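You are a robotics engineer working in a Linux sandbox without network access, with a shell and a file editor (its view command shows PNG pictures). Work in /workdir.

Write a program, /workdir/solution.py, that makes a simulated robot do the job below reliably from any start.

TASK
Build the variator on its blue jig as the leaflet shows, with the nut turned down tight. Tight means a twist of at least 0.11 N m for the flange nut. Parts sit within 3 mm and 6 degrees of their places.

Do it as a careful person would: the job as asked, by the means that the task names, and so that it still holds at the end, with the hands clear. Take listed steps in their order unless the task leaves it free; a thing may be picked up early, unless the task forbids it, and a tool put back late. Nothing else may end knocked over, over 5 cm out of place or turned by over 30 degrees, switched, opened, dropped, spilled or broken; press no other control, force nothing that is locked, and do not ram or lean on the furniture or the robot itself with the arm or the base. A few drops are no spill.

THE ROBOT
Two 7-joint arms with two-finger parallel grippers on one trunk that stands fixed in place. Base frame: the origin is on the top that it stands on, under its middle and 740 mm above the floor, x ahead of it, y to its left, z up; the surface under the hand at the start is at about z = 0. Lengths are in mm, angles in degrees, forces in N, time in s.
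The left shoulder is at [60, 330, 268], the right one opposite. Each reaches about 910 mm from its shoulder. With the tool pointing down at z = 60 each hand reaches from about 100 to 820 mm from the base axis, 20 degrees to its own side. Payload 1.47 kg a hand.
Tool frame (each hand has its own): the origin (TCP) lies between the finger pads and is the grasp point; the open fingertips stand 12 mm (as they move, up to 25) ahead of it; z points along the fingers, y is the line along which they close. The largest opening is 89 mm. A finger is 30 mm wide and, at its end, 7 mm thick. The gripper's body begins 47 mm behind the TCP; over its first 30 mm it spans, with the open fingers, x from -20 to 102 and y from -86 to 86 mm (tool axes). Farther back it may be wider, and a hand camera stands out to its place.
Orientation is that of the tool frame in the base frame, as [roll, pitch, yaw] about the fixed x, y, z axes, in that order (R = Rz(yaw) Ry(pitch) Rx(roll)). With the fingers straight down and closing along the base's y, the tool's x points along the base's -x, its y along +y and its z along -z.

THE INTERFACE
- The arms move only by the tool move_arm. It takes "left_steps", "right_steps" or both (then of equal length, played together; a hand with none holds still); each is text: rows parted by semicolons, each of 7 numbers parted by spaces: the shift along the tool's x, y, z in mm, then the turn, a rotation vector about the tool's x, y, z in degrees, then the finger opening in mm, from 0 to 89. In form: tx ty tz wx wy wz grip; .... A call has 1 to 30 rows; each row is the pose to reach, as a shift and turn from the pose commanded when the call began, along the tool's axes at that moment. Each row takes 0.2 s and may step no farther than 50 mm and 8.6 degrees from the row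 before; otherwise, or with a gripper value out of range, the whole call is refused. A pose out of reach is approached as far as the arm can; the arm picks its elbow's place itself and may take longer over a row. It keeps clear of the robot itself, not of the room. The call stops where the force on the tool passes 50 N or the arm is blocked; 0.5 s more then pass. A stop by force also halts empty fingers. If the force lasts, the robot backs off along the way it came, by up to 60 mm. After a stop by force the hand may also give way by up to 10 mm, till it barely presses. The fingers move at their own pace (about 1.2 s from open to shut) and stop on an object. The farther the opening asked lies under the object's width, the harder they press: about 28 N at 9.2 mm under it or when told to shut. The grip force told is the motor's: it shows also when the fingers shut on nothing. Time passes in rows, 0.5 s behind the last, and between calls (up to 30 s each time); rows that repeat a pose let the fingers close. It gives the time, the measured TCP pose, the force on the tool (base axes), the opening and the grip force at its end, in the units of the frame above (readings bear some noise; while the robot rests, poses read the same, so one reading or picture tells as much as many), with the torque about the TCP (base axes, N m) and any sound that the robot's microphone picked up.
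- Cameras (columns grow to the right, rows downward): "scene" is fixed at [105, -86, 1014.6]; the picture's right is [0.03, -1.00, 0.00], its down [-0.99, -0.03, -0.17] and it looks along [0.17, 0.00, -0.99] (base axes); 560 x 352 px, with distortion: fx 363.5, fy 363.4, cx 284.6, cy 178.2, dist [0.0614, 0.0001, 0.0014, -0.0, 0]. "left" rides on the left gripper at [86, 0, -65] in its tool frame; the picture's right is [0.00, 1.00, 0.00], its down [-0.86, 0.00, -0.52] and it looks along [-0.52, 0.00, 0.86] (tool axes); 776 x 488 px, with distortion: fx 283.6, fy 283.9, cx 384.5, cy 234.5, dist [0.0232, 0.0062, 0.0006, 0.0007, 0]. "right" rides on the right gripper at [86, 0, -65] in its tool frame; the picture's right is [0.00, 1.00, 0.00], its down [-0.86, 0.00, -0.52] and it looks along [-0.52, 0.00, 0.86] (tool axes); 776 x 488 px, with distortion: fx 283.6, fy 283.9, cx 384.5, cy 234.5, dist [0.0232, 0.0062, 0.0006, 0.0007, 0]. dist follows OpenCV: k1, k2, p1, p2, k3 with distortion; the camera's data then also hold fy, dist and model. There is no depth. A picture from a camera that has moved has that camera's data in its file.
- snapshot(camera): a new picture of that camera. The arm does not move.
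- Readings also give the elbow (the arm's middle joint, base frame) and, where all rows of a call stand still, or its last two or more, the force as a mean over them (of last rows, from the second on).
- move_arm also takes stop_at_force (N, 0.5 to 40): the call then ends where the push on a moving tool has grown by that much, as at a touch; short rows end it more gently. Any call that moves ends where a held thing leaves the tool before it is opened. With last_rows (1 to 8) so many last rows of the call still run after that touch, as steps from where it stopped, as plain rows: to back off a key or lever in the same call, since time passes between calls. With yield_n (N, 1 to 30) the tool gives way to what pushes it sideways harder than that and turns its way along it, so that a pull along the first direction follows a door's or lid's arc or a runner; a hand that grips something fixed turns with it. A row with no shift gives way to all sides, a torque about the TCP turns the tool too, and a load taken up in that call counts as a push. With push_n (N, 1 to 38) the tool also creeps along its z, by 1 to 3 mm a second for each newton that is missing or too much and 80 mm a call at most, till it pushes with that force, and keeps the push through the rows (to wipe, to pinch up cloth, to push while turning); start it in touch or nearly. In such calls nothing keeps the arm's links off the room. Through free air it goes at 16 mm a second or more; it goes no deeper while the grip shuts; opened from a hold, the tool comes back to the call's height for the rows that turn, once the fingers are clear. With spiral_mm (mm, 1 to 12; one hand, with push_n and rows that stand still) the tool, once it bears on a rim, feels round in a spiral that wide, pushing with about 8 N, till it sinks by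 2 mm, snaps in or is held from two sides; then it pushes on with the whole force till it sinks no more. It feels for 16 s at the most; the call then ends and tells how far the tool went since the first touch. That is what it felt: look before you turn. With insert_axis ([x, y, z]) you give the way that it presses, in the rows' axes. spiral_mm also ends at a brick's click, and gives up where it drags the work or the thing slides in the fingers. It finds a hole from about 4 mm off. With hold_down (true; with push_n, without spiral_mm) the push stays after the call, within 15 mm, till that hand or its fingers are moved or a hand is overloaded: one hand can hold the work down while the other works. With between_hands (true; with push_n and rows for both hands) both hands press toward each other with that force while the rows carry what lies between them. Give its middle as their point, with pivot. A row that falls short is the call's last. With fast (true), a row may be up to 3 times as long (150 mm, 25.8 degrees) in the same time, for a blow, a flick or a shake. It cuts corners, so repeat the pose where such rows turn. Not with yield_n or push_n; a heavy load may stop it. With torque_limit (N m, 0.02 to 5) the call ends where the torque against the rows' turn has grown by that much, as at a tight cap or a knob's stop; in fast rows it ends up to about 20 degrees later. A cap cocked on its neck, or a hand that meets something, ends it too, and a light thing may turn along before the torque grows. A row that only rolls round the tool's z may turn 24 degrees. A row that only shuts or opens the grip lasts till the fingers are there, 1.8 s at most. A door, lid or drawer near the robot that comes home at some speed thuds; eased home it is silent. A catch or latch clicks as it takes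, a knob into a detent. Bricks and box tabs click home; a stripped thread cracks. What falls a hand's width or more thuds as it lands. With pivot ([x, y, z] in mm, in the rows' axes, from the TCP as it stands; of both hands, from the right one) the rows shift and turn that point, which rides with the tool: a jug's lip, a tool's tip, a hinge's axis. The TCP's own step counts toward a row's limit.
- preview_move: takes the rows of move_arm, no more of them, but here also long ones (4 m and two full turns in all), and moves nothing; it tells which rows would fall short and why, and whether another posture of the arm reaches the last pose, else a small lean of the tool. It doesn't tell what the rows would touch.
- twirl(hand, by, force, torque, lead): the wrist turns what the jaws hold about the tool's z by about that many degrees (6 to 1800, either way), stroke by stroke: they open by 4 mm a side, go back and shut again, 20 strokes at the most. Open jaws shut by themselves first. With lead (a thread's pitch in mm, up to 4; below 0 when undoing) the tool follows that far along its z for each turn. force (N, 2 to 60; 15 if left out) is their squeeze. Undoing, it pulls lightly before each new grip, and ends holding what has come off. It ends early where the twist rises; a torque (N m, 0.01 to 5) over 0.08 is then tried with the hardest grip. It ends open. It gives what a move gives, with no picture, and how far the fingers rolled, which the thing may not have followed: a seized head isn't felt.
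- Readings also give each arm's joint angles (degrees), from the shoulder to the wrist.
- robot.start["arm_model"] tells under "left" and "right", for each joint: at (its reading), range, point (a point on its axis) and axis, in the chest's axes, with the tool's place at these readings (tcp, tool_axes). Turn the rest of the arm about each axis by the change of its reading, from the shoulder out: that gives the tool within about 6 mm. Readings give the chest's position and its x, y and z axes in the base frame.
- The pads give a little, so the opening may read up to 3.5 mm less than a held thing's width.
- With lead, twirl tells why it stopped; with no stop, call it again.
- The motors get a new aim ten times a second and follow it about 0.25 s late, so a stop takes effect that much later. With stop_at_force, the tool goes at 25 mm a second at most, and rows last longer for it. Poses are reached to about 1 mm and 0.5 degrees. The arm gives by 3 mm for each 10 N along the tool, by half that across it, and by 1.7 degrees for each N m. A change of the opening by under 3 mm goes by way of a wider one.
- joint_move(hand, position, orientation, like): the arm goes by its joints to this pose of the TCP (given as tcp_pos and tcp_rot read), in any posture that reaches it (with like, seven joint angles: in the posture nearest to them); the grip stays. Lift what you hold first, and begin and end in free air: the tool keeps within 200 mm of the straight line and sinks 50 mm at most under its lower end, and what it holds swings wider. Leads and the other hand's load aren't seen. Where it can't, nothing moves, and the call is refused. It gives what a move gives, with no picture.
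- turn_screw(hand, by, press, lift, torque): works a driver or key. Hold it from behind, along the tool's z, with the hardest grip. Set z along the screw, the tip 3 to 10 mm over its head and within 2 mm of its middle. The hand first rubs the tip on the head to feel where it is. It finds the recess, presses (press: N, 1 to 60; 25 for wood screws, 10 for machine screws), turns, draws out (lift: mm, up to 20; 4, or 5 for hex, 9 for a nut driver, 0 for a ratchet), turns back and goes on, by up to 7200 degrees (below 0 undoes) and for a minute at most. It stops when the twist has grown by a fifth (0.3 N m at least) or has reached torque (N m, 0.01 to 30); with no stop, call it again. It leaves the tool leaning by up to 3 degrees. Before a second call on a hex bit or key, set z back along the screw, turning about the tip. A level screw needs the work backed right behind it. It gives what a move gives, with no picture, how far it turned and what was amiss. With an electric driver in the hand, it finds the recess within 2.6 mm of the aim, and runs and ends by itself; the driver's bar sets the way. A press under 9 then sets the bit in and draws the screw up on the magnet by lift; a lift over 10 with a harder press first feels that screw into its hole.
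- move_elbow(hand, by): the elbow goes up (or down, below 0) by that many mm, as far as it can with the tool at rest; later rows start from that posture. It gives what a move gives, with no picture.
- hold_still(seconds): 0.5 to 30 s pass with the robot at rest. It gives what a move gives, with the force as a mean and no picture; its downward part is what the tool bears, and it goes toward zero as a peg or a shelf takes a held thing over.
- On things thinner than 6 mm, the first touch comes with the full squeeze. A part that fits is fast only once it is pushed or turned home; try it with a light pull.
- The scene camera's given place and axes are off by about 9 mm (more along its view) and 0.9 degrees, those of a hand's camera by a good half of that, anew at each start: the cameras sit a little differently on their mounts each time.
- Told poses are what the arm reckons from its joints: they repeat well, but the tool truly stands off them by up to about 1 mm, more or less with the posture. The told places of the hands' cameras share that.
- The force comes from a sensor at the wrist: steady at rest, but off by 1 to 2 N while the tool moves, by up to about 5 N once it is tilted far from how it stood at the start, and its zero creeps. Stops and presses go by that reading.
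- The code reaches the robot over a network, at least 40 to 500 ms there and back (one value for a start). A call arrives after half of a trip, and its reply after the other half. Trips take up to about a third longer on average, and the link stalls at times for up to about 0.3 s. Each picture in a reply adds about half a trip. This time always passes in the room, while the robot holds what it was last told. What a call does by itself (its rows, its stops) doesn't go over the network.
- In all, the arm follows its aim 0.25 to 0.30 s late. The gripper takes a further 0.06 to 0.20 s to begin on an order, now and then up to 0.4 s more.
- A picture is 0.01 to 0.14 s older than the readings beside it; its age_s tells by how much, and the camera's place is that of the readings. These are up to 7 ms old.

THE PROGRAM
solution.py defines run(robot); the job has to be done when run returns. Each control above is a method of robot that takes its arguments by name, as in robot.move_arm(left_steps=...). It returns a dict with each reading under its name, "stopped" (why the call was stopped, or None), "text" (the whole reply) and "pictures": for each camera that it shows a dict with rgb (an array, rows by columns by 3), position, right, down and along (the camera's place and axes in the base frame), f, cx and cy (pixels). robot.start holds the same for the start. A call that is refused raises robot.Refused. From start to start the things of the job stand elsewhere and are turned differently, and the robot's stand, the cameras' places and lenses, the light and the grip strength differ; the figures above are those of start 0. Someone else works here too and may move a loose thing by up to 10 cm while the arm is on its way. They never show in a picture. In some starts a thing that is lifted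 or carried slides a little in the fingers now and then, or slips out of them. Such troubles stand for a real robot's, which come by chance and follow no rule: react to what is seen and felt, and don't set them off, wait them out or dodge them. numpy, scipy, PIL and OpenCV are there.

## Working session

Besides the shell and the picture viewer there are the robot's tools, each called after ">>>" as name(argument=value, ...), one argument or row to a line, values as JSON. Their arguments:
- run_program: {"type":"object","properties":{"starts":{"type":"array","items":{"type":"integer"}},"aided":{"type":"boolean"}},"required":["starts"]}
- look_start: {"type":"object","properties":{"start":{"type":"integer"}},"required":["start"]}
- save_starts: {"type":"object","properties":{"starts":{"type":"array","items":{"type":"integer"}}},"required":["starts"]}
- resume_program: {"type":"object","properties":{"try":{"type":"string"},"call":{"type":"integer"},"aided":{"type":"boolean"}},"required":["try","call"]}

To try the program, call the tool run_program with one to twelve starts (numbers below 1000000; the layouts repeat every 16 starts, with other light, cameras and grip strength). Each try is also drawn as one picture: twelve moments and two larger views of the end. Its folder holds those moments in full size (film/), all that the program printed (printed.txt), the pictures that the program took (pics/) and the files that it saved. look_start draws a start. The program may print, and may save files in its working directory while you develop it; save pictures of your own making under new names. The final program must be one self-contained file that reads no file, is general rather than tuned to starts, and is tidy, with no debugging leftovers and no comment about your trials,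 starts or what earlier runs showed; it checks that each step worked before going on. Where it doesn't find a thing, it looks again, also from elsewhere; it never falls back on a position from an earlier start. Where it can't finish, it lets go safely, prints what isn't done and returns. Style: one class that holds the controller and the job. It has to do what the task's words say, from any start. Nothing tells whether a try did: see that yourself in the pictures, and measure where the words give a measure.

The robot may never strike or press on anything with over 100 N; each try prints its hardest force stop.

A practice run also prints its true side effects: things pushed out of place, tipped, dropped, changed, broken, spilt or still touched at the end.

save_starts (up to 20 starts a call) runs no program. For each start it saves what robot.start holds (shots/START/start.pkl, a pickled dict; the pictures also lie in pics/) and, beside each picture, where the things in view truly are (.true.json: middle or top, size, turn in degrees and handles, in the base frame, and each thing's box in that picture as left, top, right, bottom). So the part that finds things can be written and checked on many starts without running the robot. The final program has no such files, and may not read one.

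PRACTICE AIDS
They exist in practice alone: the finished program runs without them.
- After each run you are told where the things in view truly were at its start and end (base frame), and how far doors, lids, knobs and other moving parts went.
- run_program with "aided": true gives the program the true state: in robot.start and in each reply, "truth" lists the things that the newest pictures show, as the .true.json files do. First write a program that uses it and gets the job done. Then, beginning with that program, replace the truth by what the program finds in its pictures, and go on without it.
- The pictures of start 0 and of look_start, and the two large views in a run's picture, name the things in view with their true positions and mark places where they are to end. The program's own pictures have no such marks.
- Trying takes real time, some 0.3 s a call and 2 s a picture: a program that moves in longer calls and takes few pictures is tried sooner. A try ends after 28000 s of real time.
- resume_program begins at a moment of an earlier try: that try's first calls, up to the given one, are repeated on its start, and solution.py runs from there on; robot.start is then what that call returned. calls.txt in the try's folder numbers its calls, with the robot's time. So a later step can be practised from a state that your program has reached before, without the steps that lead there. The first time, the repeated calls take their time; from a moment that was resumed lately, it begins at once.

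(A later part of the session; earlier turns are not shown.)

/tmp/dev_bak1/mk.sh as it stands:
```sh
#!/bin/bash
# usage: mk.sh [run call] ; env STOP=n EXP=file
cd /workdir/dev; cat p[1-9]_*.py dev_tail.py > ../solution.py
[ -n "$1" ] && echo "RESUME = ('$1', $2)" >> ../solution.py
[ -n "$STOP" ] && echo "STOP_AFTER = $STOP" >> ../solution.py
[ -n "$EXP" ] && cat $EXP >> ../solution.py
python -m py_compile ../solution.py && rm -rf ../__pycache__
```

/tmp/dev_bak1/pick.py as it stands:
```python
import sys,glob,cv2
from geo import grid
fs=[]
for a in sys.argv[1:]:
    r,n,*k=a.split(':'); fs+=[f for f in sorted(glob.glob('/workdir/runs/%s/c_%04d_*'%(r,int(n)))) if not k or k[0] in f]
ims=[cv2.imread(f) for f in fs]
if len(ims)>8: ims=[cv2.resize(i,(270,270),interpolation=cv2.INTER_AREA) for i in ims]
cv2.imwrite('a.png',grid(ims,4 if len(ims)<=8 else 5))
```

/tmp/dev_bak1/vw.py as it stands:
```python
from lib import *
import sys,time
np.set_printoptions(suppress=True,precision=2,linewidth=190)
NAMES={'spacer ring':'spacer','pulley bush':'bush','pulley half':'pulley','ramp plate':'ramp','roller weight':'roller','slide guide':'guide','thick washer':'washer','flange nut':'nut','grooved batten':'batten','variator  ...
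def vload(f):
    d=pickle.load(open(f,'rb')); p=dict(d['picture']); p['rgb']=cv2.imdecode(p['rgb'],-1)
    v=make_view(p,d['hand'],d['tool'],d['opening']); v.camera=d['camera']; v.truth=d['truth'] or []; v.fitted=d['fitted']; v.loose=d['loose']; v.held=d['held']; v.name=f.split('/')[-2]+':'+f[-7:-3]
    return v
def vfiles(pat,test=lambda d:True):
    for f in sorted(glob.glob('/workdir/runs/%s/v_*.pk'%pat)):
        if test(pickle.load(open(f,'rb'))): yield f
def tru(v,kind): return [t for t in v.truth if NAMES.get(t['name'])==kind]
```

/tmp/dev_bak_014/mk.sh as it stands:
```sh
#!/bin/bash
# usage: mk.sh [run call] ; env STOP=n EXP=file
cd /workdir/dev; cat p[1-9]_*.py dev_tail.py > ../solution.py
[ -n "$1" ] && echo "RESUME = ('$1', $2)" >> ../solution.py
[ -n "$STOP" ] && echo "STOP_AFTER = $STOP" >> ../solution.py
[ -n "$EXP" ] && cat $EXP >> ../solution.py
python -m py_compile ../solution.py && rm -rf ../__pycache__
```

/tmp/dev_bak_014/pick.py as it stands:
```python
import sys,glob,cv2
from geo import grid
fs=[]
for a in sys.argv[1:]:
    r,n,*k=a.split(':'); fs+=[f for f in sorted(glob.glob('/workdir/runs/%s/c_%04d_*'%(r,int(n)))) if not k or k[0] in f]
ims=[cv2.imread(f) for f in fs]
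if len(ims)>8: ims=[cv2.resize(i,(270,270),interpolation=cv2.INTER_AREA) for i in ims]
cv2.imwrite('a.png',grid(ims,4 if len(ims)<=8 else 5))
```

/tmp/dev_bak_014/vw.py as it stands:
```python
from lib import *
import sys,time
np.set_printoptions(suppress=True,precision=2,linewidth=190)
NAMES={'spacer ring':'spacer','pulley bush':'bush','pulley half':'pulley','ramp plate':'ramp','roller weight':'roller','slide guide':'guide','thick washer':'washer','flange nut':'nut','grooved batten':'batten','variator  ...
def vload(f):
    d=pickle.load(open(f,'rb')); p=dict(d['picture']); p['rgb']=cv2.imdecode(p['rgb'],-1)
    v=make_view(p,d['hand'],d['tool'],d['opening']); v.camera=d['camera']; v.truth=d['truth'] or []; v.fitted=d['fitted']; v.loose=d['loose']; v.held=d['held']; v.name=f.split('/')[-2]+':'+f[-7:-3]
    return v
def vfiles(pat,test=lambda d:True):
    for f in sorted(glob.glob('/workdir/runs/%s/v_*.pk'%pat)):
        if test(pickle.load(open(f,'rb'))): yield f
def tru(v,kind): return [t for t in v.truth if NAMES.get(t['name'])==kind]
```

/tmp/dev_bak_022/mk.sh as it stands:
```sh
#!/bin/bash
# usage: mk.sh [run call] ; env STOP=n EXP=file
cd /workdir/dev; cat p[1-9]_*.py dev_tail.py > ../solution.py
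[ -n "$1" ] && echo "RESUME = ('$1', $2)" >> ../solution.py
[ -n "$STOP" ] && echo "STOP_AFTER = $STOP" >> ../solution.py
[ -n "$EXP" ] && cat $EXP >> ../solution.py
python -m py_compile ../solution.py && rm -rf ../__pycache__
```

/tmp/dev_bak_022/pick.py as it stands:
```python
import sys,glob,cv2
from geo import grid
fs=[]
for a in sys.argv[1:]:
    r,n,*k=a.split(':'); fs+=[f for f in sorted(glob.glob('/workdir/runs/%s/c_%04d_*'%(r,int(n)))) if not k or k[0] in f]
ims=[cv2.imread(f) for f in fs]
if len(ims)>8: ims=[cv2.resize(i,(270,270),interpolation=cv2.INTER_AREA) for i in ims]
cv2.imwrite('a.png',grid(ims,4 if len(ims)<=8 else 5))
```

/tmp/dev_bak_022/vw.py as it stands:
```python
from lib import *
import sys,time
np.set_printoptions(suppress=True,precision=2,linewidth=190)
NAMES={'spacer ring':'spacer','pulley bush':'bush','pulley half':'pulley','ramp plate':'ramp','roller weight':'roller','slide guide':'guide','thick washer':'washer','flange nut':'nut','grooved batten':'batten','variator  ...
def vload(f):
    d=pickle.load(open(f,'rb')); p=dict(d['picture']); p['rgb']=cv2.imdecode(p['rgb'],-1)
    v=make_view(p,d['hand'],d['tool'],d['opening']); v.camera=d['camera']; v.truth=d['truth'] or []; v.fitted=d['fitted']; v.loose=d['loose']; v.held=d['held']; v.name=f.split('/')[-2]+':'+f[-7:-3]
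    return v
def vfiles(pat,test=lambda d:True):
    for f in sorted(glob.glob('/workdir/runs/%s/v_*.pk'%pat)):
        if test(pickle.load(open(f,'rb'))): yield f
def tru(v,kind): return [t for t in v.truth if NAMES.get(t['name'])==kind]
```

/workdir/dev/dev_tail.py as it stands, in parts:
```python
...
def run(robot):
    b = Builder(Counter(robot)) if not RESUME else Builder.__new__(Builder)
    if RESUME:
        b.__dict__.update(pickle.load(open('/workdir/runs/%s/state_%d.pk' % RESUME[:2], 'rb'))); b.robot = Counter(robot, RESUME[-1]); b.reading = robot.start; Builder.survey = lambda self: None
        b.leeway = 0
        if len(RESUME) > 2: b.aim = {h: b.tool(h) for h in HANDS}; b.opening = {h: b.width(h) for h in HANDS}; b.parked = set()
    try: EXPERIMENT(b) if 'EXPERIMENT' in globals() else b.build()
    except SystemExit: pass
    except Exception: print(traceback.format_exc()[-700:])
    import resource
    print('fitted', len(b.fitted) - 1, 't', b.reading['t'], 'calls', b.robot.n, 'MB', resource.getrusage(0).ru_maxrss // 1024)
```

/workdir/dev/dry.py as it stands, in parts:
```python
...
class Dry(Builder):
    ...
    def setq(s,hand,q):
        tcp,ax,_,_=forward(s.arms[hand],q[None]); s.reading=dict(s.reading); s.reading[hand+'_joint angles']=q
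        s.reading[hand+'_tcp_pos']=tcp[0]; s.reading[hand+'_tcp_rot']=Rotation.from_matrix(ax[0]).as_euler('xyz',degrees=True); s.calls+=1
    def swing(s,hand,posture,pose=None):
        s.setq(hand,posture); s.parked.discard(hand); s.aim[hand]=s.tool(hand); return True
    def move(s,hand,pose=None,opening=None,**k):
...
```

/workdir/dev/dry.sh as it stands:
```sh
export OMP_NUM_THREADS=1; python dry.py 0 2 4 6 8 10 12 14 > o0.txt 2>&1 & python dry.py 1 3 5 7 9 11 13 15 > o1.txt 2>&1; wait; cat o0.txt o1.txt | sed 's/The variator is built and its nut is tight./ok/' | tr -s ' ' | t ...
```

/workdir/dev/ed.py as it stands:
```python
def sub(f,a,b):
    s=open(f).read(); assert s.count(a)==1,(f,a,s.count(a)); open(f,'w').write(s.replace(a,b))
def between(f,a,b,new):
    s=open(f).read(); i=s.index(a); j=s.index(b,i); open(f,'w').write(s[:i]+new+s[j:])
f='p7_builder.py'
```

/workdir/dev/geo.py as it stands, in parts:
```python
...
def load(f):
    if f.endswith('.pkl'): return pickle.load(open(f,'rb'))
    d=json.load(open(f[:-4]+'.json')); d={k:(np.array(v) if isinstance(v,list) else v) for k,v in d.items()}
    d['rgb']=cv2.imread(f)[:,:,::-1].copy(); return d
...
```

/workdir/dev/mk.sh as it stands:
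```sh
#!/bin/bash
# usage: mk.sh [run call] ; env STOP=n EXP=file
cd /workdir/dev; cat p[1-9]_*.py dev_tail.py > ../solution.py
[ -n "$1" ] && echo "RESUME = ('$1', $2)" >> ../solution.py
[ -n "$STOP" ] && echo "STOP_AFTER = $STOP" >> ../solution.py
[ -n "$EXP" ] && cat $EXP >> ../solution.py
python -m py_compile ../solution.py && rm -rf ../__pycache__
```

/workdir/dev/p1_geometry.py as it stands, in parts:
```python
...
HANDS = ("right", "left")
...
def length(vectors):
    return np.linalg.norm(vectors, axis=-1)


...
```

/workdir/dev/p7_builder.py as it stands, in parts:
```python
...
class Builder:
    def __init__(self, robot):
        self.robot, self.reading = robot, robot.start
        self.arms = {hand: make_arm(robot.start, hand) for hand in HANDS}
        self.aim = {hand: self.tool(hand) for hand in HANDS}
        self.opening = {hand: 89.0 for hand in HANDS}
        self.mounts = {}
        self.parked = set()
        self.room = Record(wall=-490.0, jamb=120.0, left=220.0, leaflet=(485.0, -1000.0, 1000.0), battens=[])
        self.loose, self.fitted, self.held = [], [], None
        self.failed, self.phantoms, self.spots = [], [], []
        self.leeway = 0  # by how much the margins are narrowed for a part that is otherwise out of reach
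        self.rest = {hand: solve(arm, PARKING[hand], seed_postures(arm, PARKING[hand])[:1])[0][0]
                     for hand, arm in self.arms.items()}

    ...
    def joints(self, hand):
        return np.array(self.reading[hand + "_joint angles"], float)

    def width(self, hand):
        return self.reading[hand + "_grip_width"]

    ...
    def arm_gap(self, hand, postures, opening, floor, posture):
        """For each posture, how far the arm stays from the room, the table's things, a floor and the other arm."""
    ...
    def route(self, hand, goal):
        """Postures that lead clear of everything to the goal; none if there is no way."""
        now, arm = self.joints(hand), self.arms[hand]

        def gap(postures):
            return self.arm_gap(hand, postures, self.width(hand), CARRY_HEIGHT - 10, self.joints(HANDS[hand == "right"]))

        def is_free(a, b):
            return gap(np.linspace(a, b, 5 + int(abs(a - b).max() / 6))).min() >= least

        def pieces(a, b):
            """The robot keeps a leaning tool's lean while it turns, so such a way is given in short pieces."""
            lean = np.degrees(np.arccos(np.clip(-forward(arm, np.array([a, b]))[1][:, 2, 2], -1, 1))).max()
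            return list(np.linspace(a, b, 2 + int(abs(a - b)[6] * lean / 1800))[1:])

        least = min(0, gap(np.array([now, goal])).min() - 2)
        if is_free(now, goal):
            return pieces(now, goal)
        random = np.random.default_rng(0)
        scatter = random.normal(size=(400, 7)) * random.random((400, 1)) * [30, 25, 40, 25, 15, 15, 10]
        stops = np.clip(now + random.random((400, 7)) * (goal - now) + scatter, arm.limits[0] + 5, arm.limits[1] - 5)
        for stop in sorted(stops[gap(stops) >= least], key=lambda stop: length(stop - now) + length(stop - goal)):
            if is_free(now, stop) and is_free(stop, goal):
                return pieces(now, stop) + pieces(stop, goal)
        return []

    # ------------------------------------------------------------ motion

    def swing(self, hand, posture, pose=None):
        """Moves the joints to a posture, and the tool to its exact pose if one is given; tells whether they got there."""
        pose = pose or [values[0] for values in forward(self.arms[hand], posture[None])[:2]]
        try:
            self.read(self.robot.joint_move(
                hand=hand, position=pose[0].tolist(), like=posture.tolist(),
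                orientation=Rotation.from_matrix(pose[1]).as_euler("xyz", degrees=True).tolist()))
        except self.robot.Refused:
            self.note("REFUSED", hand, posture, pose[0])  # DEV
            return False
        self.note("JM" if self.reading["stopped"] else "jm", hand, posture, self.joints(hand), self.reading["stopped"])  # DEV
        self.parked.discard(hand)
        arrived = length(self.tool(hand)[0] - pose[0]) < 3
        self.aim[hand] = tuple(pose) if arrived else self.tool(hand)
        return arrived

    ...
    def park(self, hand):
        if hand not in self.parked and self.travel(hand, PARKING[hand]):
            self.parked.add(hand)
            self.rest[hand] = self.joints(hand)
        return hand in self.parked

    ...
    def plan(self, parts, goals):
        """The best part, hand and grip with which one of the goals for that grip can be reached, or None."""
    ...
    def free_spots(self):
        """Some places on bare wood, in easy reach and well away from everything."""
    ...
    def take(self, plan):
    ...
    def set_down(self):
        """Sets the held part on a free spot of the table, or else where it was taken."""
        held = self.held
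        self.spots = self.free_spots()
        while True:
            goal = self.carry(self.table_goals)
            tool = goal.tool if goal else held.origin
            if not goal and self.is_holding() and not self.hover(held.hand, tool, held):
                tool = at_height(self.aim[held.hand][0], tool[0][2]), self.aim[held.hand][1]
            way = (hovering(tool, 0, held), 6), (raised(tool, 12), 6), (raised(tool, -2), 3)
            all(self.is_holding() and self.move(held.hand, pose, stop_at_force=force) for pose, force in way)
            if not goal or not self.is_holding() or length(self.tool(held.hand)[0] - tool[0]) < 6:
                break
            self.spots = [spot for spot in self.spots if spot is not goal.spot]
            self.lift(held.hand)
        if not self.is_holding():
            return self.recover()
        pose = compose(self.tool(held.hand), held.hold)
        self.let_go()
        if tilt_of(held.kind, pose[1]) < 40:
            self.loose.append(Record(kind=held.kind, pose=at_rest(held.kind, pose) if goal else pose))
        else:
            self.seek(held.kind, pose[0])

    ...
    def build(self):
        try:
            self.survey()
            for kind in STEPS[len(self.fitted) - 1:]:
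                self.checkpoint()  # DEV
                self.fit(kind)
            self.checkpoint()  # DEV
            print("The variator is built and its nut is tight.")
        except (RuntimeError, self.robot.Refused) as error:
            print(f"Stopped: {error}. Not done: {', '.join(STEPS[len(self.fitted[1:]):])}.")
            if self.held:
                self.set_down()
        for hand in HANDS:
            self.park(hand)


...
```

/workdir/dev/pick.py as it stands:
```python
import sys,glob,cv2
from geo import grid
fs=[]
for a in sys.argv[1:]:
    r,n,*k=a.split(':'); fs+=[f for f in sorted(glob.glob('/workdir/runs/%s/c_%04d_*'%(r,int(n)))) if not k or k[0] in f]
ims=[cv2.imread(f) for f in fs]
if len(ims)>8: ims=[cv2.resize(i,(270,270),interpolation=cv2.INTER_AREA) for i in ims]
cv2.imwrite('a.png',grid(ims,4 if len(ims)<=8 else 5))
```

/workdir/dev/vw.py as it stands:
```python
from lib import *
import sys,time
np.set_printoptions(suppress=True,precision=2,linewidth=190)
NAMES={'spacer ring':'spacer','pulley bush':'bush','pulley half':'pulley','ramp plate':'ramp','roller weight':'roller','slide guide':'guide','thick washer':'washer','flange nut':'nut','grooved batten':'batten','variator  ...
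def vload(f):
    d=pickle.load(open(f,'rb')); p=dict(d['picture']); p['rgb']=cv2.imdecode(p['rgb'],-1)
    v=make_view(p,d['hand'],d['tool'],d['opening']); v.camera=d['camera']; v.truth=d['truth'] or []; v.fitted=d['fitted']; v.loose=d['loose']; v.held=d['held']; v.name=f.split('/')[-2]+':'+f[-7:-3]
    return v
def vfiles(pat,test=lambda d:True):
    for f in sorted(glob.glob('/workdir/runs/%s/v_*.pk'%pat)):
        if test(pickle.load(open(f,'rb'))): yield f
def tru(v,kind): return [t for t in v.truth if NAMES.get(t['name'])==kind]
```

```bash
cd /workdir/dev; python - <<'E'
from ed import *
between(f,'''        least = min(0, gap(np.array([now, goal])).min() - 2)''','''    # ------------------------------------------------------------ motion''','''        def extended(ways, stop):
            return next(([way + [stop]] for way in ways[:1] + ways[1:][-3:] if is_free(way[-1], stop)), [])

        least = min(0, gap(np.array([now, goal])).min() - 2)
        if is_free(now, goal):
            return pieces(now, goal)
        random = np.random.default_rng(0)
        scatter = random.normal(size=(300, 7)) * random.random((300, 1)) * [30, 25, 40, 25, 15, 15, 10]
        stops = np.vstack([now + random.random((300, 7)) * (goal - now) + scatter, *self.trail[hand][-12:]])
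        stops = np.clip(stops, arm.limits[0] + 3, arm.limits[1] - 3)
        outward, inward = [[now]], [[goal]]
        for stop in sorted(stops[gap(stops) >= least], key=lambda stop: length(stop - now) + length(stop - goal)):
            out, back = extended(outward, stop), extended(inward, stop)
            if out and back:
                return [piece for a, b in itertools.pairwise(out[0] + back[0][-2::-1]) for piece in pieces(a, b)]
            outward, inward = outward + out, inward + back
        return []

''')
sub(f,"        self.parked = set()\n","        self.parked, self.trail = set(), {hand: [] for hand in HANDS}\n")
sub(f,"        self.parked.discard(hand)\n","        self.parked.discard(hand)\n        self.trail[hand].append(self.joints(hand))\n")
sub(f,'''            tool = goal.tool if goal else held.origin
''','''            tool = goal.tool if goal else held.origin
            self.failed += [] if goal else [(held.hand, tool)]
''')
sub('dry.py',"s.setq(hand,posture); s.parked.discard(hand);","s.setq(hand,posture); s.trail[hand].append(posture); s.parked.discard(hand);")
sub('dev_tail.py',"b.leeway = 0","b.leeway = 0; b.__dict__.setdefault('trail', {h: [] for h in HANDS})")
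E
export OMP_NUM_THREADS=1; (timeout 500 python dry.py 7 > o0.txt & timeout 500 python dry.py 15 13 1 6 > o1.txt; wait);  cat o0.txt o1.txt | sed 's/The variator is built and its nut is tight./ok/' | tr -s ' ' | tr '\n' ';' | sed -E 's/;([0-9]+ (ok|Stop))/\n\1/g' | cut -c1-600
```

```text
7 ok; calls; 292; 56s; PLAN roller table_goals left 8 [279 -33 47] 101 -10; no way left [ 81 -193 124] 0; PLAN roller seat_goals left 41 [ 205 -303 34] 166 15; no way left [ 168 -294 124] 0; no way left [ 176 -296 124] 0; PLAN washer table_goals right 30 [ 414 -328 30] -150 30; PLAN nut table_goals left 46 [ 11 -170 32] 71 -15; no way left [ 30 -113 124] 0; no way left [338 174 127] 5; no way left [368 174 127] 5; no way left [398 174 127] 5
15 ok; calls; 280; 20s; PLAN roller table_goals right 57 [ 318 -217 27] -150 0; PLAN washer table_goals right 34 [ 93 -198 30] -135 30
13 ok; calls; 273; 25s; PLAN bush table_goals left 11 [127 156 49] 105 10; PLAN guide table_goals right 36 [ 71 -159 32] -96 30; no way right [ 434 -282 120] 0; no way right [ 459 -298 120] 0
1 ok; calls; 336; 27s; PLAN roller table_goals left 8 [288 -94 47] 63 -25; PLAN spacer table_goals right 24 [ 192 -294 29] -165 20; PLAN roller table_goals right 46 [ 474 -429 27] 165 0; PLAN guide table_goals right 11 [ 163 -171 33] -112 10; OUT OF REACH nut; PLAN nut table_goals right 117 [ 138 -406 26] -43 -70
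6 ok; calls; 284; 19s; PLAN roller table_goals left 10 [ 232 -150 47] 41 -25; no way left [ 75 -2 120] 0; PLAN pulley table_goals left 41 [ 87 187 45] -144 -30; no way right [ 48 -2 120] 0; PLAN nut table_goals right 24 [ 148 -253 33] -151 30;
```

```bash
cd /workdir/dev; sed -n '/PLAN nut/,$p' o0.txt | head -20 | tr -s ' ' | tr '\n' ';'; cat > t33.py <<'E'
import sys; sys.argv=sys.argv[:1]
from dry import *
b=Dry(Record(start=pickle.load(open(f'/workdir/shots/7/start.pkl','rb')),Refused=KeyError)); b.out=[]; b.calls=0
r,jig,L=pickle.load(open('census7.pk','rb')); b.room,b.fitted,b.loose=r,[jig],[p for p in L if p.kind=='nut']
b.park('left'); b.park('right'); b.spots=b.free_spots(); b.parked.discard('left')
p=b.plan(b.loose,b.table_goals); print(p.hand,p.cost); n=len(b.trail[p.hand]); print(b.take(p),b.out)
h=p.hand; T=b.trail[h][n-1:]+[b.joints(h)]
for a,c in itertools.pairwise(T):
    print(c.round(),b.arm_gap(h,np.linspace(a,c,12),b.width(h),85,b.joints(HANDS[h=='right'])).round())
E
python t33.py
```

```text
 PLAN nut table_goals left 46 [ 11 -170 32] 71 -15; no way left [ 30 -113 124] 0; no way left [338 174 127] 5; no way left [368 174 127] 5; no way left [398 174 127] 5;left 41.71923948539186
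True ['PLAN nut table_goals left 42 [  11 -170   32] 71 -15', 'no way left [  30 -113  124] 0']
[-18. -25.  88. 136. -36.  78.  10.] [127. 127. 127. 127. 127. 127. 127. 127. 117.  99.  80.  51.]
[  8.  47.  90. 134. -64.  49.  28.] [51. 60. 51. 44. 39. 25. 13.  4. -1. -2.  0.  7.]
[ 15.  58.  90. 127. -71.  58.  32.] [ 7.  7.  8.  9.  9. 10. 10. 10. 11.  9.  7.  5.]
```

```bash
cd /workdir/dev; ./mk.sh; free -m; nproc; rm -rf ../runs/00[4-9]_* ../runs/01[5-9]_*
```

```text
               total        used        free      shared  buff/cache   available
Mem:            3984         370        3265          13         584        3613
Swap:              0           0           0
2
```

>>> run_program(
  starts=[6,7,33,34,35,36,37,41],
  aided=true,
)

```text
start 6: the program ran to its end; ended at 848 s after 451 calls; force stops 0; side effects: none; picture: runs/025_start6/film.png
truly, at the start (base frame, mm): spacer ring middle [117.0, -44.0, 3.0], turned 131.0 degrees; pulley bush middle [348.0, -159.0, 20.0], turned 130.0 degrees; pulley half middle [86.0, 188.0, 17.0], turned -128.0 degrees; ramp plate middle [409.0, 94.0, 11.0], turned -111.0 degrees; roller weight middle [297.0, 27.0, 9.0], turned -29.0 degrees; roller weight middle [394.0, -139.0, 9.0], turned 100.0 degrees; roller weight middle [117.0, -155.0, 9.0], turned 51.0 degrees; roller weight middle [385.0, -231.0, 9.0], turned -54.0 degrees; roller weight middle [212.0, 24.0, 9.0], turned -21.0 degrees; roller weight middle [230.0, -151.0, 17.0], turned -140.0 degrees; slide guide middle [303.0, -234.0, 9.0], turned 45.0 degrees; slide guide middle [324.0, -267.0, 9.0], turned -80.0 degrees; slide guide middle [300.0, -182.0, 9.0], turned -75.0 degrees; thick washer middle [105.0, 14.0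, 2.0], turned 6.0 degrees; flange nut middle [148.0, -252.0, 7.0], turned 29.0 degrees; variator leaflet middle [594.0, -90.0, 133.0], turned -90.0 degrees
truly, at the end (base frame, mm): pulley half middle [250.0, -95.0, 38.0], turned -92.0 degrees; ramp plate middle [251.0, -95.0, 54.0], turned -92.0 degrees; slide guide middle [270.0, -63.0, 49.0], turned 58.0 degrees; slide guide middle [213.0, -94.0, 49.0], turned 176.0 degrees; slide guide middle [268.0, -128.0, 49.0], turned -62.0 degrees; thick washer middle [250.0, -95.0, 67.0], turned 31.0 degrees; flange nut middle [250.0, -95.0, 75.0], turned 18.0 degrees; short spark plug middle [370.0, 345.0, 45.0], turned -90.0 degrees; reed valve middle [370.0, 425.0, 31.0], turned -90.0 degrees; sleeve nut middle [300.0, 378.0, 18.0], turned -39.0 degrees; head washer middle [300.0, 424.0, 15.0], turned -90.0 degrees; sleeve nut middle [260.0, 378.0, 18.0], turned -56.0 degrees; plug holder middle [370.0, 386.0, 17.0], turned -90.0 degrees; head washer middle [260.0, 424.0, 15.0], turned -90.0 degrees; plug cap middle [270.0, 305.0, 18.0], turned -90.0 degrees; sleeve nut middle [220.0, 378.0, 18.0], turned -73.0 degrees
177 295s JM left [61 3 0 137 -2 26 15] [53 2 8 137 -3 26 16] stopped (left hand): the held thing left the tool; the commanded pose is now the measured one
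178 297s LOST roller [321.39 -75.74 76.95] 2.00
180 299s SEEK roller 0
184 304s SEEK roller 2 [317.68 -71.65 9.00] [0.52 0.86 0.00] 0.70 [317.70 -71.66 9.00] [0.52 0.86 0.00] 0.70
The variator is built and its nut is tight.
fitted 15 t 848.0 calls 451 MB 307

start 7: the program ran to its end; ended at 897 s after 432 calls; force stops 0; side effects: none; picture: runs/025_start7/film.png
truly, at the start (base frame, mm): spacer ring middle [118.0, 58.0, 3.0], turned 12.0 degrees; pulley bush middle [330.0, -35.0, 20.0], turned 178.0 degrees; pulley half middle [282.0, 204.0, 17.0], turned -152.0 degrees; ramp plate middle [426.0, 63.0, 11.0], turned 4.0 degrees; roller weight middle [430.0, -70.0, 9.0], turned 138.0 degrees; roller weight middle [289.0, -388.0, 9.0], turned -118.0 degrees; roller weight middle [278.0, -28.0, 17.0], turned -81.0 degrees; roller weight middle [296.0, -100.0, 9.0], turned -109.0 degrees; roller weight middle [189.0, -299.0, 9.0], turned -7.0 degrees; roller weight middle [103.0, -156.0, 9.0], turned 59.0 degrees; slide guide middle [130.0, -5.0, 9.0], turned -58.0 degrees; slide guide middle [367.0, -85.0, 9.0], turned 174.0 degrees; slide guide middle [219.0, -179.0, 9.0], turned -49.0 degrees; thick washer middle [414.0, -327.0, 2.0], turned -56.0 degrees; flange nut middle [10.0, -176.0, 7.0], turned -153.0 degrees; grooved batten middle [290.0, -230.0, 7.0], turned -90.0 degrees
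truly, at the end (base frame, mm): pulley half middle [249.0, 5.0, 38.0], turned -90.0 degrees; ramp plate middle [249.0, 6.0, 54.0], turned 30.0 degrees; slide guide middle [268.0, -27.0, 49.0], turned -60.0 degrees; slide guide middle [268.0, 37.0, 49.0], turned 61.0 degrees; slide guide middle [211.0, 5.0, 49.0], turned 180.0 degrees; thick washer middle [250.0, 6.0, 67.0], turned -46.0 degrees; flange nut middle [250.0, 5.0, 75.0], turned -130.0 degrees; short spark plug middle [370.0, 445.0, 45.0], turned -90.0 degrees; plug holder middle [370.0, 486.0, 17.0], turned -90.0 degrees; inlet stub middle [200.0, 405.0, 15.0], turned -90.0 degrees; grooved batten middle [290.0, -230.0, 7.0], turned -90.0 degrees
The variator is built and its nut is tight.
fitted 15 t 896.4 calls 432 MB 307

start 33: the program ran to its end; ended at 1645 s after 921 calls; force stops 0; side effects: none; picture: runs/025_start33/film.png
truly, at the start (base frame, mm): spacer ring middle [197.0, -294.0, 3.0], turned 86.0 degrees; pulley bush middle [383.0, -44.0, 20.0], turned 125.0 degrees; pulley half middle [445.0, -141.0, 17.0], turned -161.0 degrees; ramp plate middle [355.0, 173.0, 11.0], turned 81.0 degrees; roller weight middle [436.0, -493.0, 9.0], turned 13.0 degrees; roller weight middle [287.0, -98.0, 17.0], turned 64.0 degrees; roller weight middle [406.0, -266.0, 9.0], turned 134.0 degrees; roller weight middle [463.0, -428.0, 7.0], turned -120.0 degrees; roller weight middle [295.0, -241.0, 9.0], turned 97.0 degrees; roller weight middle [397.0, 47.0, 9.0], turned 178.0 degrees; slide guide middle [396.0, -324.0, 9.0], turned -90.0 degrees; slide guide middle [162.0, -175.0, 9.0], turned -111.0 degrees; slide guide middle [192.0, -82.0, 9.0], turned -64.0 degrees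; thick washer middle [186.0, 32.0, 2.0], turned 110.0 degrees; variator leaflet middle [639.0, -145.0, 133.0], turned -90.0 degrees; grooved batten middle [338.0, -410.0, 7.0], turned -88.0 degrees
truly, at the end (base frame, mm): pulley bush middle [300.0, -145.0, 42.0], turned 124.0 degrees; pulley half middle [301.0, -145.0, 39.0], turned 144.0 degrees; ramp plate middle [355.0, 173.0, 11.0], turned 81.0 degrees; roller weight middle [322.0, -160.0, 37.0], turned -37.0 degrees; roller weight middle [298.0, -170.0, 37.0], turned 86.0 degrees; roller weight middle [324.0, -134.0, 37.0], turned -155.0 degrees; roller weight middle [463.0, -428.0, 7.0], turned -120.0 degrees; roller weight middle [303.0, -118.0, 37.0], turned -95.0 degrees; roller weight middle [279.0, -129.0, 37.0], turned -37.0 degrees; slide guide middle [396.0, -324.0, 9.0], turned -90.0 degrees; slide guide middle [162.0, -175.0, 9.0], turned -111.0 degrees; slide guide middle [192.0, -82.0, 9.0], turned -64.0 degrees; thick washer middle [186.0, 32.0, 2.0], turned 110.0 degrees; flange nut middle [123.0, -393.0, 7.0], turned 77.0 degrees; reed valve middle [420.0, 375.0, 31.0], turned -90.0 degrees; head washer middle [350.0, 374.0, 15.0], turned -90.0 degrees
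91 188s LOST spacer [264.82 64.43 63.17] 21.60
93 190s SEEK spacer 0
97 194s SEEK spacer 2 [264.44 65.58 3.00] [0.00 0.00 1.00] 0.68
113 222s SPIRAL spacer 37.13
113 222s JAM spacer
120 235s SPIRAL spacer 5.91
120 235s JAM spacer
127 255s SPIRAL spacer -2.33
291 492s SEEK roller 1
295 496s SEEK roller 2
322 543s SEEK roller 10
351 598s SEEK roller 10
380 653s SEEK roller 10 [461.57 -426.88 7.00] [0.00 0.00 1.00] 0.74 [461.70 -426.84 7.00] [0.00 0.00 1.00] 0.74
386 666s SEEK roller 1
390 671s SEEK roller 2
417 717s SEEK roller 10
446 772s SEEK roller 10
475 826s SEEK roller 10 [461.37 -426.82 7.00] [0.00 0.00 1.00] 0.75 [461.58 -427.39 7.00] [0.00 0.00 1.00] 0.76
481 838s SEEK roller 1
485 843s SEEK roller 2
512 889s SEEK roller 10
541 944s SEEK roller 10
570 998s SEEK roller 10 [461.50 -427.26 7.00] [0.00 0.00 1.00] 0.73 [461.74 -427.60 7.00] [0.00 0.00 1.00] 0.74
576 1011s SEEK roller 1
580 1016s SEEK roller 2
607 1062s SEEK roller 10
636 1117s SEEK roller 10
665 1172s SEEK roller 10 [461.66 -426.95 7.00] [0.00 0.00 1.00] 0.74 [461.82 -427.25 7.00] [0.00 0.00 1.00] 0.75
670 1184s SEEK roller 1
674 1188s SEEK roller 2
701 1235s SEEK roller 10
730 1290s SEEK roller 10
759 1344s SEEK roller 10 [461.33 -427.20 7.00] [0.00 0.00 1.00] 0.73 [461.52 -427.47 7.00] [0.00 0.00 1.00] 0.73
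765 1358s SEEK roller 1
769 1362s SEEK roller 2
796 1408s SEEK roller 10
825 1464s SEEK roller 10
854 1519s SEEK roller 10 [461.59 -427.48 7.00] [0.00 0.00 1.00] 0.74 [461.74 -427.51 7.00] [0.00 0.00 1.00] 0.74
859 1531s SEEK roller 1
863 1536s SEEK roller 2
890 1582s SEEK roller 10
919 1637s SEEK roller 10
Stopped: the roller does not get to its place. Not done: roller, ramp, guide, guide, guide, washer, nut.
fitted 8 t 1645.0 calls 921 MB 307

start 34: the program ran to its end; ended at 805 s after 412 calls; force stops 0; side effects: none; picture: runs/025_start34/film.png
truly, at the start (base frame, mm): spacer ring middle [163.0, 148.0, 3.0], turned 108.0 degrees; pulley bush middle [411.0, -85.0, 20.0], turned -126.0 degrees; pulley half middle [278.0, 126.0, 17.0], turned -92.0 degrees; ramp plate middle [320.0, 258.0, 11.0], turned -140.0 degrees; roller weight middle [339.0, 4.0, 17.0], turned -27.0 degrees; roller weight middle [470.0, -220.0, 9.0], turned -55.0 degrees; roller weight middle [333.0, -198.0, 9.0], turned -3.0 degrees; roller weight middle [322.0, -371.0, 9.0], turned 65.0 degrees; roller weight middle [261.0, -161.0, 9.0], turned -10.0 degrees; roller weight middle [488.0, -305.0, 9.0], turned 36.0 degrees; slide guide middle [482.0, -94.0, 9.0], turned 138.0 degrees; slide guide middle [369.0, -227.0, 9.0], turned 22.0 degrees; slide guide middle [380.0, 39.0, 9.0], turned -163.0 degrees; thick washer middle [415.0, -202.0, 2.0], turned -92.0 degrees; flange nut middle [175.0, -146.0, 7.0], turned 1.0 degrees; short spark plug middle [420.0, 395.0, 45.0], turned -90.0 degrees
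truly, at the end (base frame, mm): pulley half middle [299.0, -45.0, 38.0], turned -90.0 degrees; ramp plate middle [300.0, -45.0, 54.0], turned -89.0 degrees; slide guide middle [262.0, -45.0, 49.0], turned -180.0 degrees; slide guide middle [318.0, -13.0, 49.0], turned 60.0 degrees; slide guide middle [318.0, -77.0, 49.0], turned -59.0 degrees; thick washer middle [300.0, -45.0, 67.0], turned -44.0 degrees; flange nut middle [300.0, -45.0, 75.0], turned -12.0 degrees; short spark plug middle [420.0, 395.0, 45.0], turned -90.0 degrees; plug cap middle [320.0, 355.0, 18.0], turned -90.0 degrees; inlet stub middle [250.0, 355.0, 15.0], turned -90.0 degrees; plug holder middle [420.0, 436.0, 17.0], turned -90.0 degrees; grooved batten middle [340.0, -280.0, 7.0], turned -90.0 degrees
360 575s LOST washer [416.24 -201.11 45.60] 15.60
363 578s SEEK washer 0
367 583s SEEK washer 2 [415.32 -203.19 2.25] [0.00 0.00 1.00] 0.93 [415.32 -203.19 2.25] [0.00 0.00 1.00] 0.93
The variator is built and its nut is tight.
fitted 15 t 805.4 calls 412 MB 307

start 35: the program ran to its end; ended at 838 s after 405 calls; force stops 0; side effects: none; picture: runs/025_start35/film.png
truly, at the start (base frame, mm): spacer ring middle [265.0, 183.0, 3.0], turned -95.0 degrees; pulley bush middle [342.0, 60.0, 20.0], turned 143.0 degrees; pulley half middle [138.0, -33.0, 17.0], turned 64.0 degrees; ramp plate middle [225.0, 272.0, 11.0], turned -12.0 degrees; roller weight middle [223.0, -131.0, 9.0], turned -8.0 degrees; roller weight middle [473.0, 20.0, 9.0], turned 25.0 degrees; roller weight middle [131.0, -220.0, 9.0], turned 174.0 degrees; roller weight middle [329.0, -39.0, 17.0], turned 2.0 degrees; roller weight middle [389.0, -185.0, 9.0], turned 40.0 degrees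; roller weight middle [188.0, -190.0, 9.0], turned 173.0 degrees; slide guide middle [467.0, -218.0, 9.0], turned -117.0 degrees; slide guide middle [356.0, -343.0, 9.0], turned -93.0 degrees; slide guide middle [443.0, -68.0, 9.0], turned -159.0 degrees; thick washer middle [387.0, -121.0, 2.0], turned -33.0 degrees; flange nut middle [445.0, -29.0, 7.0], turned 91.0 degrees; variator leaflet middle [609.0, 2.0, 133.0], turned -88.0 degrees
truly, at the end (base frame, mm): pulley half middle [300.0, -44.0, 38.0], turned 152.0 degrees; ramp plate middle [301.0, -45.0, 54.0], turned -88.0 degrees; slide guide middle [318.0, -12.0, 49.0], turned 62.0 degrees; slide guide middle [320.0, -76.0, 49.0], turned -57.0 degrees; slide guide middle [263.0, -46.0, 49.0], turned -177.0 degrees; thick washer middle [300.0, -44.0, 67.0], turned -46.0 degrees; flange nut middle [300.0, -45.0, 75.0], turned 5.0 degrees; short spark plug middle [420.0, 395.0, 45.0], turned -90.0 degrees; sleeve nut middle [310.0, 428.0, 18.0], turned -56.0 degrees; sleeve nut middle [350.0, 428.0, 18.0], turned -39.0 degrees; plug cap middle [320.0, 355.0, 18.0], turned -90.0 degrees; sleeve nut middle [270.0, 428.0, 18.0], turned -73.0 degrees; reed valve middle [420.0, 475.0, 31.0], turned -90.0 degrees; head washer middle [310.0, 474.0, 15.0], turned -90.0 degrees; head washer middle [350.0, 474.0, 15.0], turned -90.0 degrees; inlet stub middle [250.0, 355.0, 15.0], turned -90.0 degrees
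73 177s SPIRAL spacer -3.03
113 233s JAM pulley
114 234s LOST pulley [199.01 -38.73 78.86] 22.00
116 236s SEEK pulley 0
120 242s SEEK pulley 2 [219.61 -71.79 16.50] [0.00 0.00 1.00] 0.80
The variator is built and its nut is tight.
fitted 15 t 838.4 calls 405 MB 307

start 36: the program ran to its end; ended at 935 s after 504 calls; force stops 0; side effects: none; picture: runs/025_start36/film.png
truly, at the start (base frame, mm): spacer ring middle [345.0, 88.0, 3.0], turned 46.0 degrees; pulley bush middle [162.0, -1.0, 20.0], turned -135.0 degrees; pulley half middle [447.0, -37.0, 17.0], turned -145.0 degrees; ramp plate middle [382.0, 200.0, 11.0], turned 93.0 degrees; roller weight middle [219.0, 57.0, 9.0], turned -153.0 degrees; roller weight middle [169.0, -57.0, 9.0], turned 48.0 degrees; roller weight middle [262.0, -187.0, 9.0], turned -155.0 degrees; roller weight middle [278.0, -19.0, 17.0], turned 9.0 degrees; roller weight middle [223.0, 5.0, 9.0], turned 128.0 degrees; roller weight middle [215.0, -66.0, 9.0], turned 69.0 degrees; slide guide middle [368.0, -373.0, 9.0], turned -34.0 degrees; slide guide middle [357.0, -137.0, 9.0], turned 109.0 degrees; slide guide middle [225.0, -178.0, 9.0], turned 23.0 degrees; thick washer middle [129.0, 110.0, 2.0], turned 127.0 degrees; flange nut middle [506.0, -383.0, 7.0], turned -114.0 degrees; grooved batten middle [340.0, -280.0, 7.0], turned -90.0 degrees
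truly, at the end (base frame, mm): pulley bush middle [300.0, -45.0, 42.0], turned -90.0 degrees; pulley half middle [301.0, -45.0, 39.0], turned -90.0 degrees; ramp plate middle [382.0, 200.0, 11.0], turned 93.0 degrees; roller weight middle [277.0, -58.0, 37.0], turned 31.0 degrees; roller weight middle [323.0, -32.0, 37.0], turned -149.0 degrees; roller weight middle [300.0, -19.0, 37.0], turned -89.0 degrees; roller weight middle [323.0, -58.0, 37.0], turned 150.0 degrees; roller weight middle [301.0, -72.0, 37.0], turned 90.0 degrees; roller weight middle [441.0, 104.0, 7.0], turned -101.0 degrees; slide guide middle [368.0, -373.0, 9.0], turned -34.0 degrees; slide guide middle [357.0, -137.0, 9.0], turned 109.0 degrees; slide guide middle [225.0, -178.0, 9.0], turned 23.0 degrees; thick washer middle [129.0, 110.0, 2.0], turned 127.0 degrees; flange nut middle [506.0, -383.0, 7.0], turned -114.0 degrees; short spark plug middle [420.0, 395.0, 45.0], turned -90.0 degrees; sleeve nut middle [350.0, 428.0, 18.0], turned -39.0 degrees
76 184s SPIRAL spacer -5.91
141 278s NOT SEATED roller
278 493s MISSED 0.00
281 497s SEEK roller 0
286 504s SEEK roller 2
314 554s SEEK roller 10 [439.56 103.68 7.00] [0.00 0.00 1.00] 0.81 [439.45 103.78 7.00] [0.00 0.00 1.00] 0.80
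319 571s SEEK roller 1
323 576s SEEK roller 2
351 630s SEEK roller 10
380 687s SEEK roller 10
409 744s SEEK roller 10 [439.53 103.66 7.00] [0.00 0.00 1.00] 0.80 [439.82 103.62 7.00] [0.00 0.00 1.00] 0.81
413 756s SEEK roller 1
417 761s SEEK roller 2
445 814s SEEK roller 10
474 872s SEEK roller 10
503 928s SEEK roller 10
Stopped: no roller is found. Not done: roller, ramp, guide, guide, guide, washer, nut.
fitted 8 t 934.9 calls 504 MB 307

start 37: the program ran to its end; ended at 304 s after 136 calls; force stops 0; side effects: none; picture: runs/025_start37/film.png
truly, at the start (base frame, mm): spacer ring middle [282.0, 24.0, 3.0], turned -137.0 degrees; pulley bush middle [399.0, -204.0, 20.0], turned -51.0 degrees; pulley half middle [115.0, 109.0, 17.0], turned 173.0 degrees; ramp plate middle [460.0, 42.0, 11.0], turned 20.0 degrees; roller weight middle [471.0, -431.0, 9.0], turned -108.0 degrees; roller weight middle [244.0, -213.0, 9.0], turned -5.0 degrees; roller weight middle [385.0, -403.0, 9.0], turned 158.0 degrees; roller weight middle [370.0, -16.0, 9.0], turned 70.0 degrees; roller weight middle [217.0, -248.0, 9.0], turned 28.0 degrees; roller weight middle [421.0, -301.0, 9.0], turned 47.0 degrees; slide guide middle [215.0, -136.0, 9.0], turned 71.0 degrees; slide guide middle [498.0, -216.0, 9.0], turned -33.0 degrees; slide guide middle [446.0, -242.0, 9.0], turned 97.0 degrees; thick washer middle [133.0, -143.0, 2.0], turned 120.0 degrees; flange nut middle [503.0, -43.0, 7.0], turned -6.0 degrees; grooved batten middle [243.0, -430.0, 7.0], turned -64.0 degrees
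truly, at the end (base frame, mm): spacer ring middle [300.0, -145.0, 19.0], turned -126.0 degrees; pulley bush middle [234.0, -218.0, 12.0], turned -6.0 degrees; pulley half middle [115.0, 109.0, 17.0], turned 173.0 degrees; ramp plate middle [460.0, 42.0, 11.0], turned 20.0 degrees; roller weight middle [471.0, -431.0, 9.0], turned -108.0 degrees; roller weight middle [503.0, -287.0, 9.0], turned 176.0 degrees; roller weight middle [385.0, -403.0, 9.0], turned 158.0 degrees; roller weight middle [370.0, -16.0, 9.0], turned 70.0 degrees; roller weight middle [217.0, -248.0, 9.0], turned 28.0 degrees; roller weight middle [421.0, -301.0, 9.0], turned 47.0 degrees; slide guide middle [215.0, -136.0, 9.0], turned 71.0 degrees; slide guide middle [498.0, -216.0, 9.0], turned -33.0 degrees; slide guide middle [446.0, -242.0, 9.0], turned 97.0 degrees; thick washer middle [133.0, -143.0, 2.0], turned 120.0 degrees; flange nut middle [503.0, -43.0, 7.0], turned -6.0 degrees; reed valve middle [420.0, 375.0, 31.0], turned -90.0 degrees
54 141s SPIRAL spacer -3.31
72 172s LOST bush [338.47 -192.32 87.27] 15.30
74 174s SEEK bush 0
78 180s SEEK bush 2
105 234s SEEK bush 10
134 296s SEEK bush 10
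Stopped: no bush is found. Not done: bush, pulley, roller, roller, roller, roller, roller, roller, ramp, guide, guide, guide, washer, nut.
fitted 1 t 303.5 calls 136 MB 307

start 41: the program ran to its end; ended at 823 s after 409 calls; force stops 0; side effects: none; picture: runs/025_start41/film.png
truly, at the start (base frame, mm): spacer ring middle [194.0, -160.0, 3.0], turned -118.0 degrees; pulley bush middle [431.0, 76.0, 20.0], turned -161.0 degrees; pulley half middle [181.0, 134.0, 17.0], turned 143.0 degrees; ramp plate middle [444.0, 222.0, 11.0], turned 117.0 degrees; roller weight middle [182.0, -10.0, 9.0], turned 5.0 degrees; roller weight middle [204.0, -153.0, 15.0], turned -121.0 degrees; roller weight middle [448.0, -37.0, 9.0], turned -50.0 degrees; roller weight middle [402.0, -29.0, 9.0], turned 33.0 degrees; roller weight middle [391.0, -91.0, 9.0], turned -141.0 degrees; roller weight middle [331.0, -196.0, 9.0], turned -22.0 degrees; slide guide middle [161.0, -352.0, 9.0], turned 61.0 degrees; slide guide middle [472.0, -108.0, 9.0], turned 12.0 degrees; slide guide middle [495.0, 15.0, 9.0], turned -165.0 degrees; thick washer middle [487.0, -178.0, 2.0], turned 22.0 degrees; flange nut middle [310.0, -142.0, 7.0], turned 73.0 degrees; grooved batten middle [340.0, -280.0, 7.0], turned -90.0 degrees
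truly, at the end (base frame, mm): pulley half middle [300.0, -45.0, 38.0], turned 152.0 degrees; ramp plate middle [300.0, -45.0, 54.0], turned 151.0 degrees; slide guide middle [263.0, -46.0, 49.0], turned -178.0 degrees; slide guide middle [318.0, -12.0, 49.0], turned 62.0 degrees; slide guide middle [320.0, -77.0, 49.0], turned -59.0 degrees; thick washer middle [301.0, -45.0, 67.0], turned -8.0 degrees; flange nut middle [300.0, -45.0, 75.0], turned 128.0 degrees; short spark plug middle [420.0, 395.0, 45.0], turned -90.0 degrees; sleeve nut middle [350.0, 428.0, 18.0], turned -39.0 degrees; sleeve nut middle [310.0, 428.0, 18.0], turned -56.0 degrees; plug cap middle [320.0, 355.0, 18.0], turned -90.0 degrees; sleeve nut middle [270.0, 428.0, 18.0], turned -73.0 degrees; reed valve middle [420.0, 475.0, 31.0], turned -90.0 degrees; head washer middle [350.0, 474.0, 15.0], turned -90.0 degrees; head washer middle [310.0, 474.0, 15.0], turned -90.0 degrees; inlet stub middle [250.0, 355.0, 15.0], turned -90.0 degrees
The variator is built and its nut is tight.
fitted 15 t 822.5 calls 409 MB 307
```

```bash
cd /workdir/dev; L() { sed -n "/^$2 /,/^$3 /p" ../runs/025_start$1/log.txt | grep -v " jm " | cut -c1-135; echo; }; L 33 106 128; L 35 108 114; L 36 139 146; L 36 272 278; python pick.py 025_start33:290 025_start33:109 025_start33:116 025_start33:123 025_start36:141 025_start36:144 025_start36:272 025_start36:275 025_start35:110
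```

```text
106 210s mv right [264.15 65.74 25.27] [-0.05 -0.44 0.43] [0.60 0.00 -0.10] 32.80 
107 212s mv right [264.15 65.74 45.27] [-0.05 -0.24 0.03] [0.10 0.10 -0.80] 32.80 
108 213s mv right [264.15 65.74 121.27] [-0.75 -0.64 -0.57] [0.10 -0.10 -0.70] 32.80 
110 215s hold [-1.48 -0.60 0.82] [0.00 0.00 0.00] 0.77
110 215s base jig [299.15 -144.37 0.08] [-0.44 0.92 0.08] -0.06 0.78
111 217s mv right [300.56 -144.25 121.27] [0.64 0.25 -0.57] [-0.20 0.00 -0.50] 32.80 
112 219s mv right [300.56 -144.25 87.00] [-0.26 -0.75 -0.00] [0.40 -0.10 -0.50] 32.80 stopped in row 2 (right hand): the force on the t
112 219s short spacer 0 0 43.83
113 222s mv right [300.56 -144.25 87.00] [-0.86 -0.85 -6.70] [0.10 0.10 0.10] 32.80 stopped in row 1 (right hand): it sank and bears ag
113 222s SPIRAL spacer 37.13
113 222s JAM spacer
114 223s mv right [299.70 -145.10 100.30] [0.00 0.00 0.40] [-0.10 0.50 -0.60] 32.80 
115 224s mv right [299.70 -145.10 122.24] [-0.20 0.00 -0.34] [0.00 -0.20 -0.50] 32.80 
117 225s hold [1.08 0.05 0.40] [-0.00 0.00 0.00] 0.43
117 225s base jig [299.28 -144.40 0.11] [0.13 -0.03 0.03] -0.03 0.77
118 226s mv right [299.74 -144.78 122.09] [-0.04 0.18 -0.09] [0.30 0.10 -0.80] 32.80 
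119 229s mv right [299.74 -144.78 79.50] [0.06 -0.02 -0.00] [1.70 0.90 -4.00] 32.80 stopped in row 2 (right hand): the force on the too
119 229s short spacer 0 0 35.91
120 235s mv right [299.74 -144.78 79.50] [0.06 -0.12 -30.00] [1.20 0.20 -4.20] 32.80 stopped in row 1 (right hand): it sank and bears a
120 235s SPIRAL spacer 5.91
120 235s JAM spacer
121 236s mv right [299.80 -144.90 69.50] [0.00 0.00 0.90] [1.10 0.40 -5.50] 32.80 
122 238s mv right [299.80 -144.90 122.59] [0.00 0.00 1.21] [0.40 0.10 -0.80] 32.80 
124 239s hold [-2.20 0.37 -2.52] [-0.00 -2.36 -0.00] 0.51
124 239s base jig [299.25 -144.58 -0.01] [-0.03 -0.18 -0.12] -0.04 0.76
125 240s mv right [300.64 -143.99 122.48] [0.46 -0.21 -0.48] [-0.30 -0.30 -0.70] 32.80 
126 243s mv right [300.64 -143.99 85.10] [-0.24 -0.41 -0.00] [0.10 -0.10 -0.60] 32.80 stopped in row 2 (right hand): the force on the t
126 243s short spacer 0 0 44.07
127 255s mv right [300.64 -143.99 85.10] [-1.54 -1.31 -46.40] [0.30 -0.30 0.40] 32.80 stopped in row 1 (right hand): it sank and bears 
127 255s SPIRAL spacer -2.33
128 256s mv right [299.10 -145.30 38.70] [0.00 0.00 -0.10] [0.30 0.00 -0.20] 40.00 

108 226s mv left [137.54 -32.88 60.97] [-0.04 0.48 -0.37] [0.20 -0.30 -2.00] 34.00 
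109 228s mv left [137.54 -32.88 136.17] [0.06 0.78 -0.27] [0.20 -0.30 -2.10] 34.00 
111 230s hold [-0.21 0.23 -0.04] [-0.00 0.00 0.40] 0.78
111 230s base jig [299.82 -45.11 -0.35] [-0.20 0.01 0.08] 0.02 0.72
112 232s mv left [299.47 -44.97 136.17] [-7.37 -3.53 2.63] [0.50 -0.50 3.00] 22.00 stopped in row 3 (left hand): the held thing left th
113 233s mv left [292.93 -48.10 129.89] [-1.13 0.40 -0.09] [-0.50 -0.70 0.50] 22.00 stopped in row 1 (left hand): the force on the tool
113 233s short pulley 0 0 67.03
113 233s JAM pulley
114 234s mv left [292.93 -48.10 136.12] [-1.73 0.60 -0.42] [-0.60 -0.60 -0.80] 22.00 

139 276s mv left [321.51 -56.63 124.45] [-0.41 -0.37 0.05] [0.30 0.40 0.20] 17.00 
140 278s mv left [321.51 -56.63 124.45] [-0.31 -0.37 -0.15] [0.50 0.40 0.20] 70.30 
141 278s base pulley [300.06 -45.23 22.80] [0.06 0.08 0.21] 60.69 0.82
141 278s seated roller [321.57 -57.62 37.80] 2.19 -20.35 0.58
141 278s NOT SEATED roller
145 284s base pulley [299.79 -45.11 22.54] [-0.26 0.12 -0.26] 61.34 0.76
145 284s seated roller [323.77 -59.19 37.54] 1.16 -34.31 0.71
145 284s checkpoint 4
145 284s PLAN roller seat_goals left 10.24 [226.69 1.56 38.84] 133.23 -10.00
146 287s mv left [279.34 -57.40 154.96] [0.06 0.20 0.44] [-0.50 0.30 0.00] 22.60 

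272 483s sight roller [442.79 93.98 9.00] -81.26 0.52
273 484s mv right [443.20 91.31 124.45] [-0.00 0.29 0.95] [0.80 0.60 0.10] 23.30 
274 487s mv right [443.20 91.31 75.44] [0.20 -0.21 0.26] [0.40 0.80 0.00] 23.30 
275 487s sight roller [442.79 94.11 9.00] -77.89 0.37
276 488s mv right [443.35 91.47 75.45] [-0.05 0.13 0.45] [0.70 0.80 0.10] 23.30 
277 490s mv right [443.35 91.47 39.16] [0.45 0.33 0.24] [0.90 0.40 -0.10] 23.30 
278 493s mv right [443.35 91.47 39.16] [-0.05 0.43 0.74] [1.30 0.00 2.70] 0.00 
```

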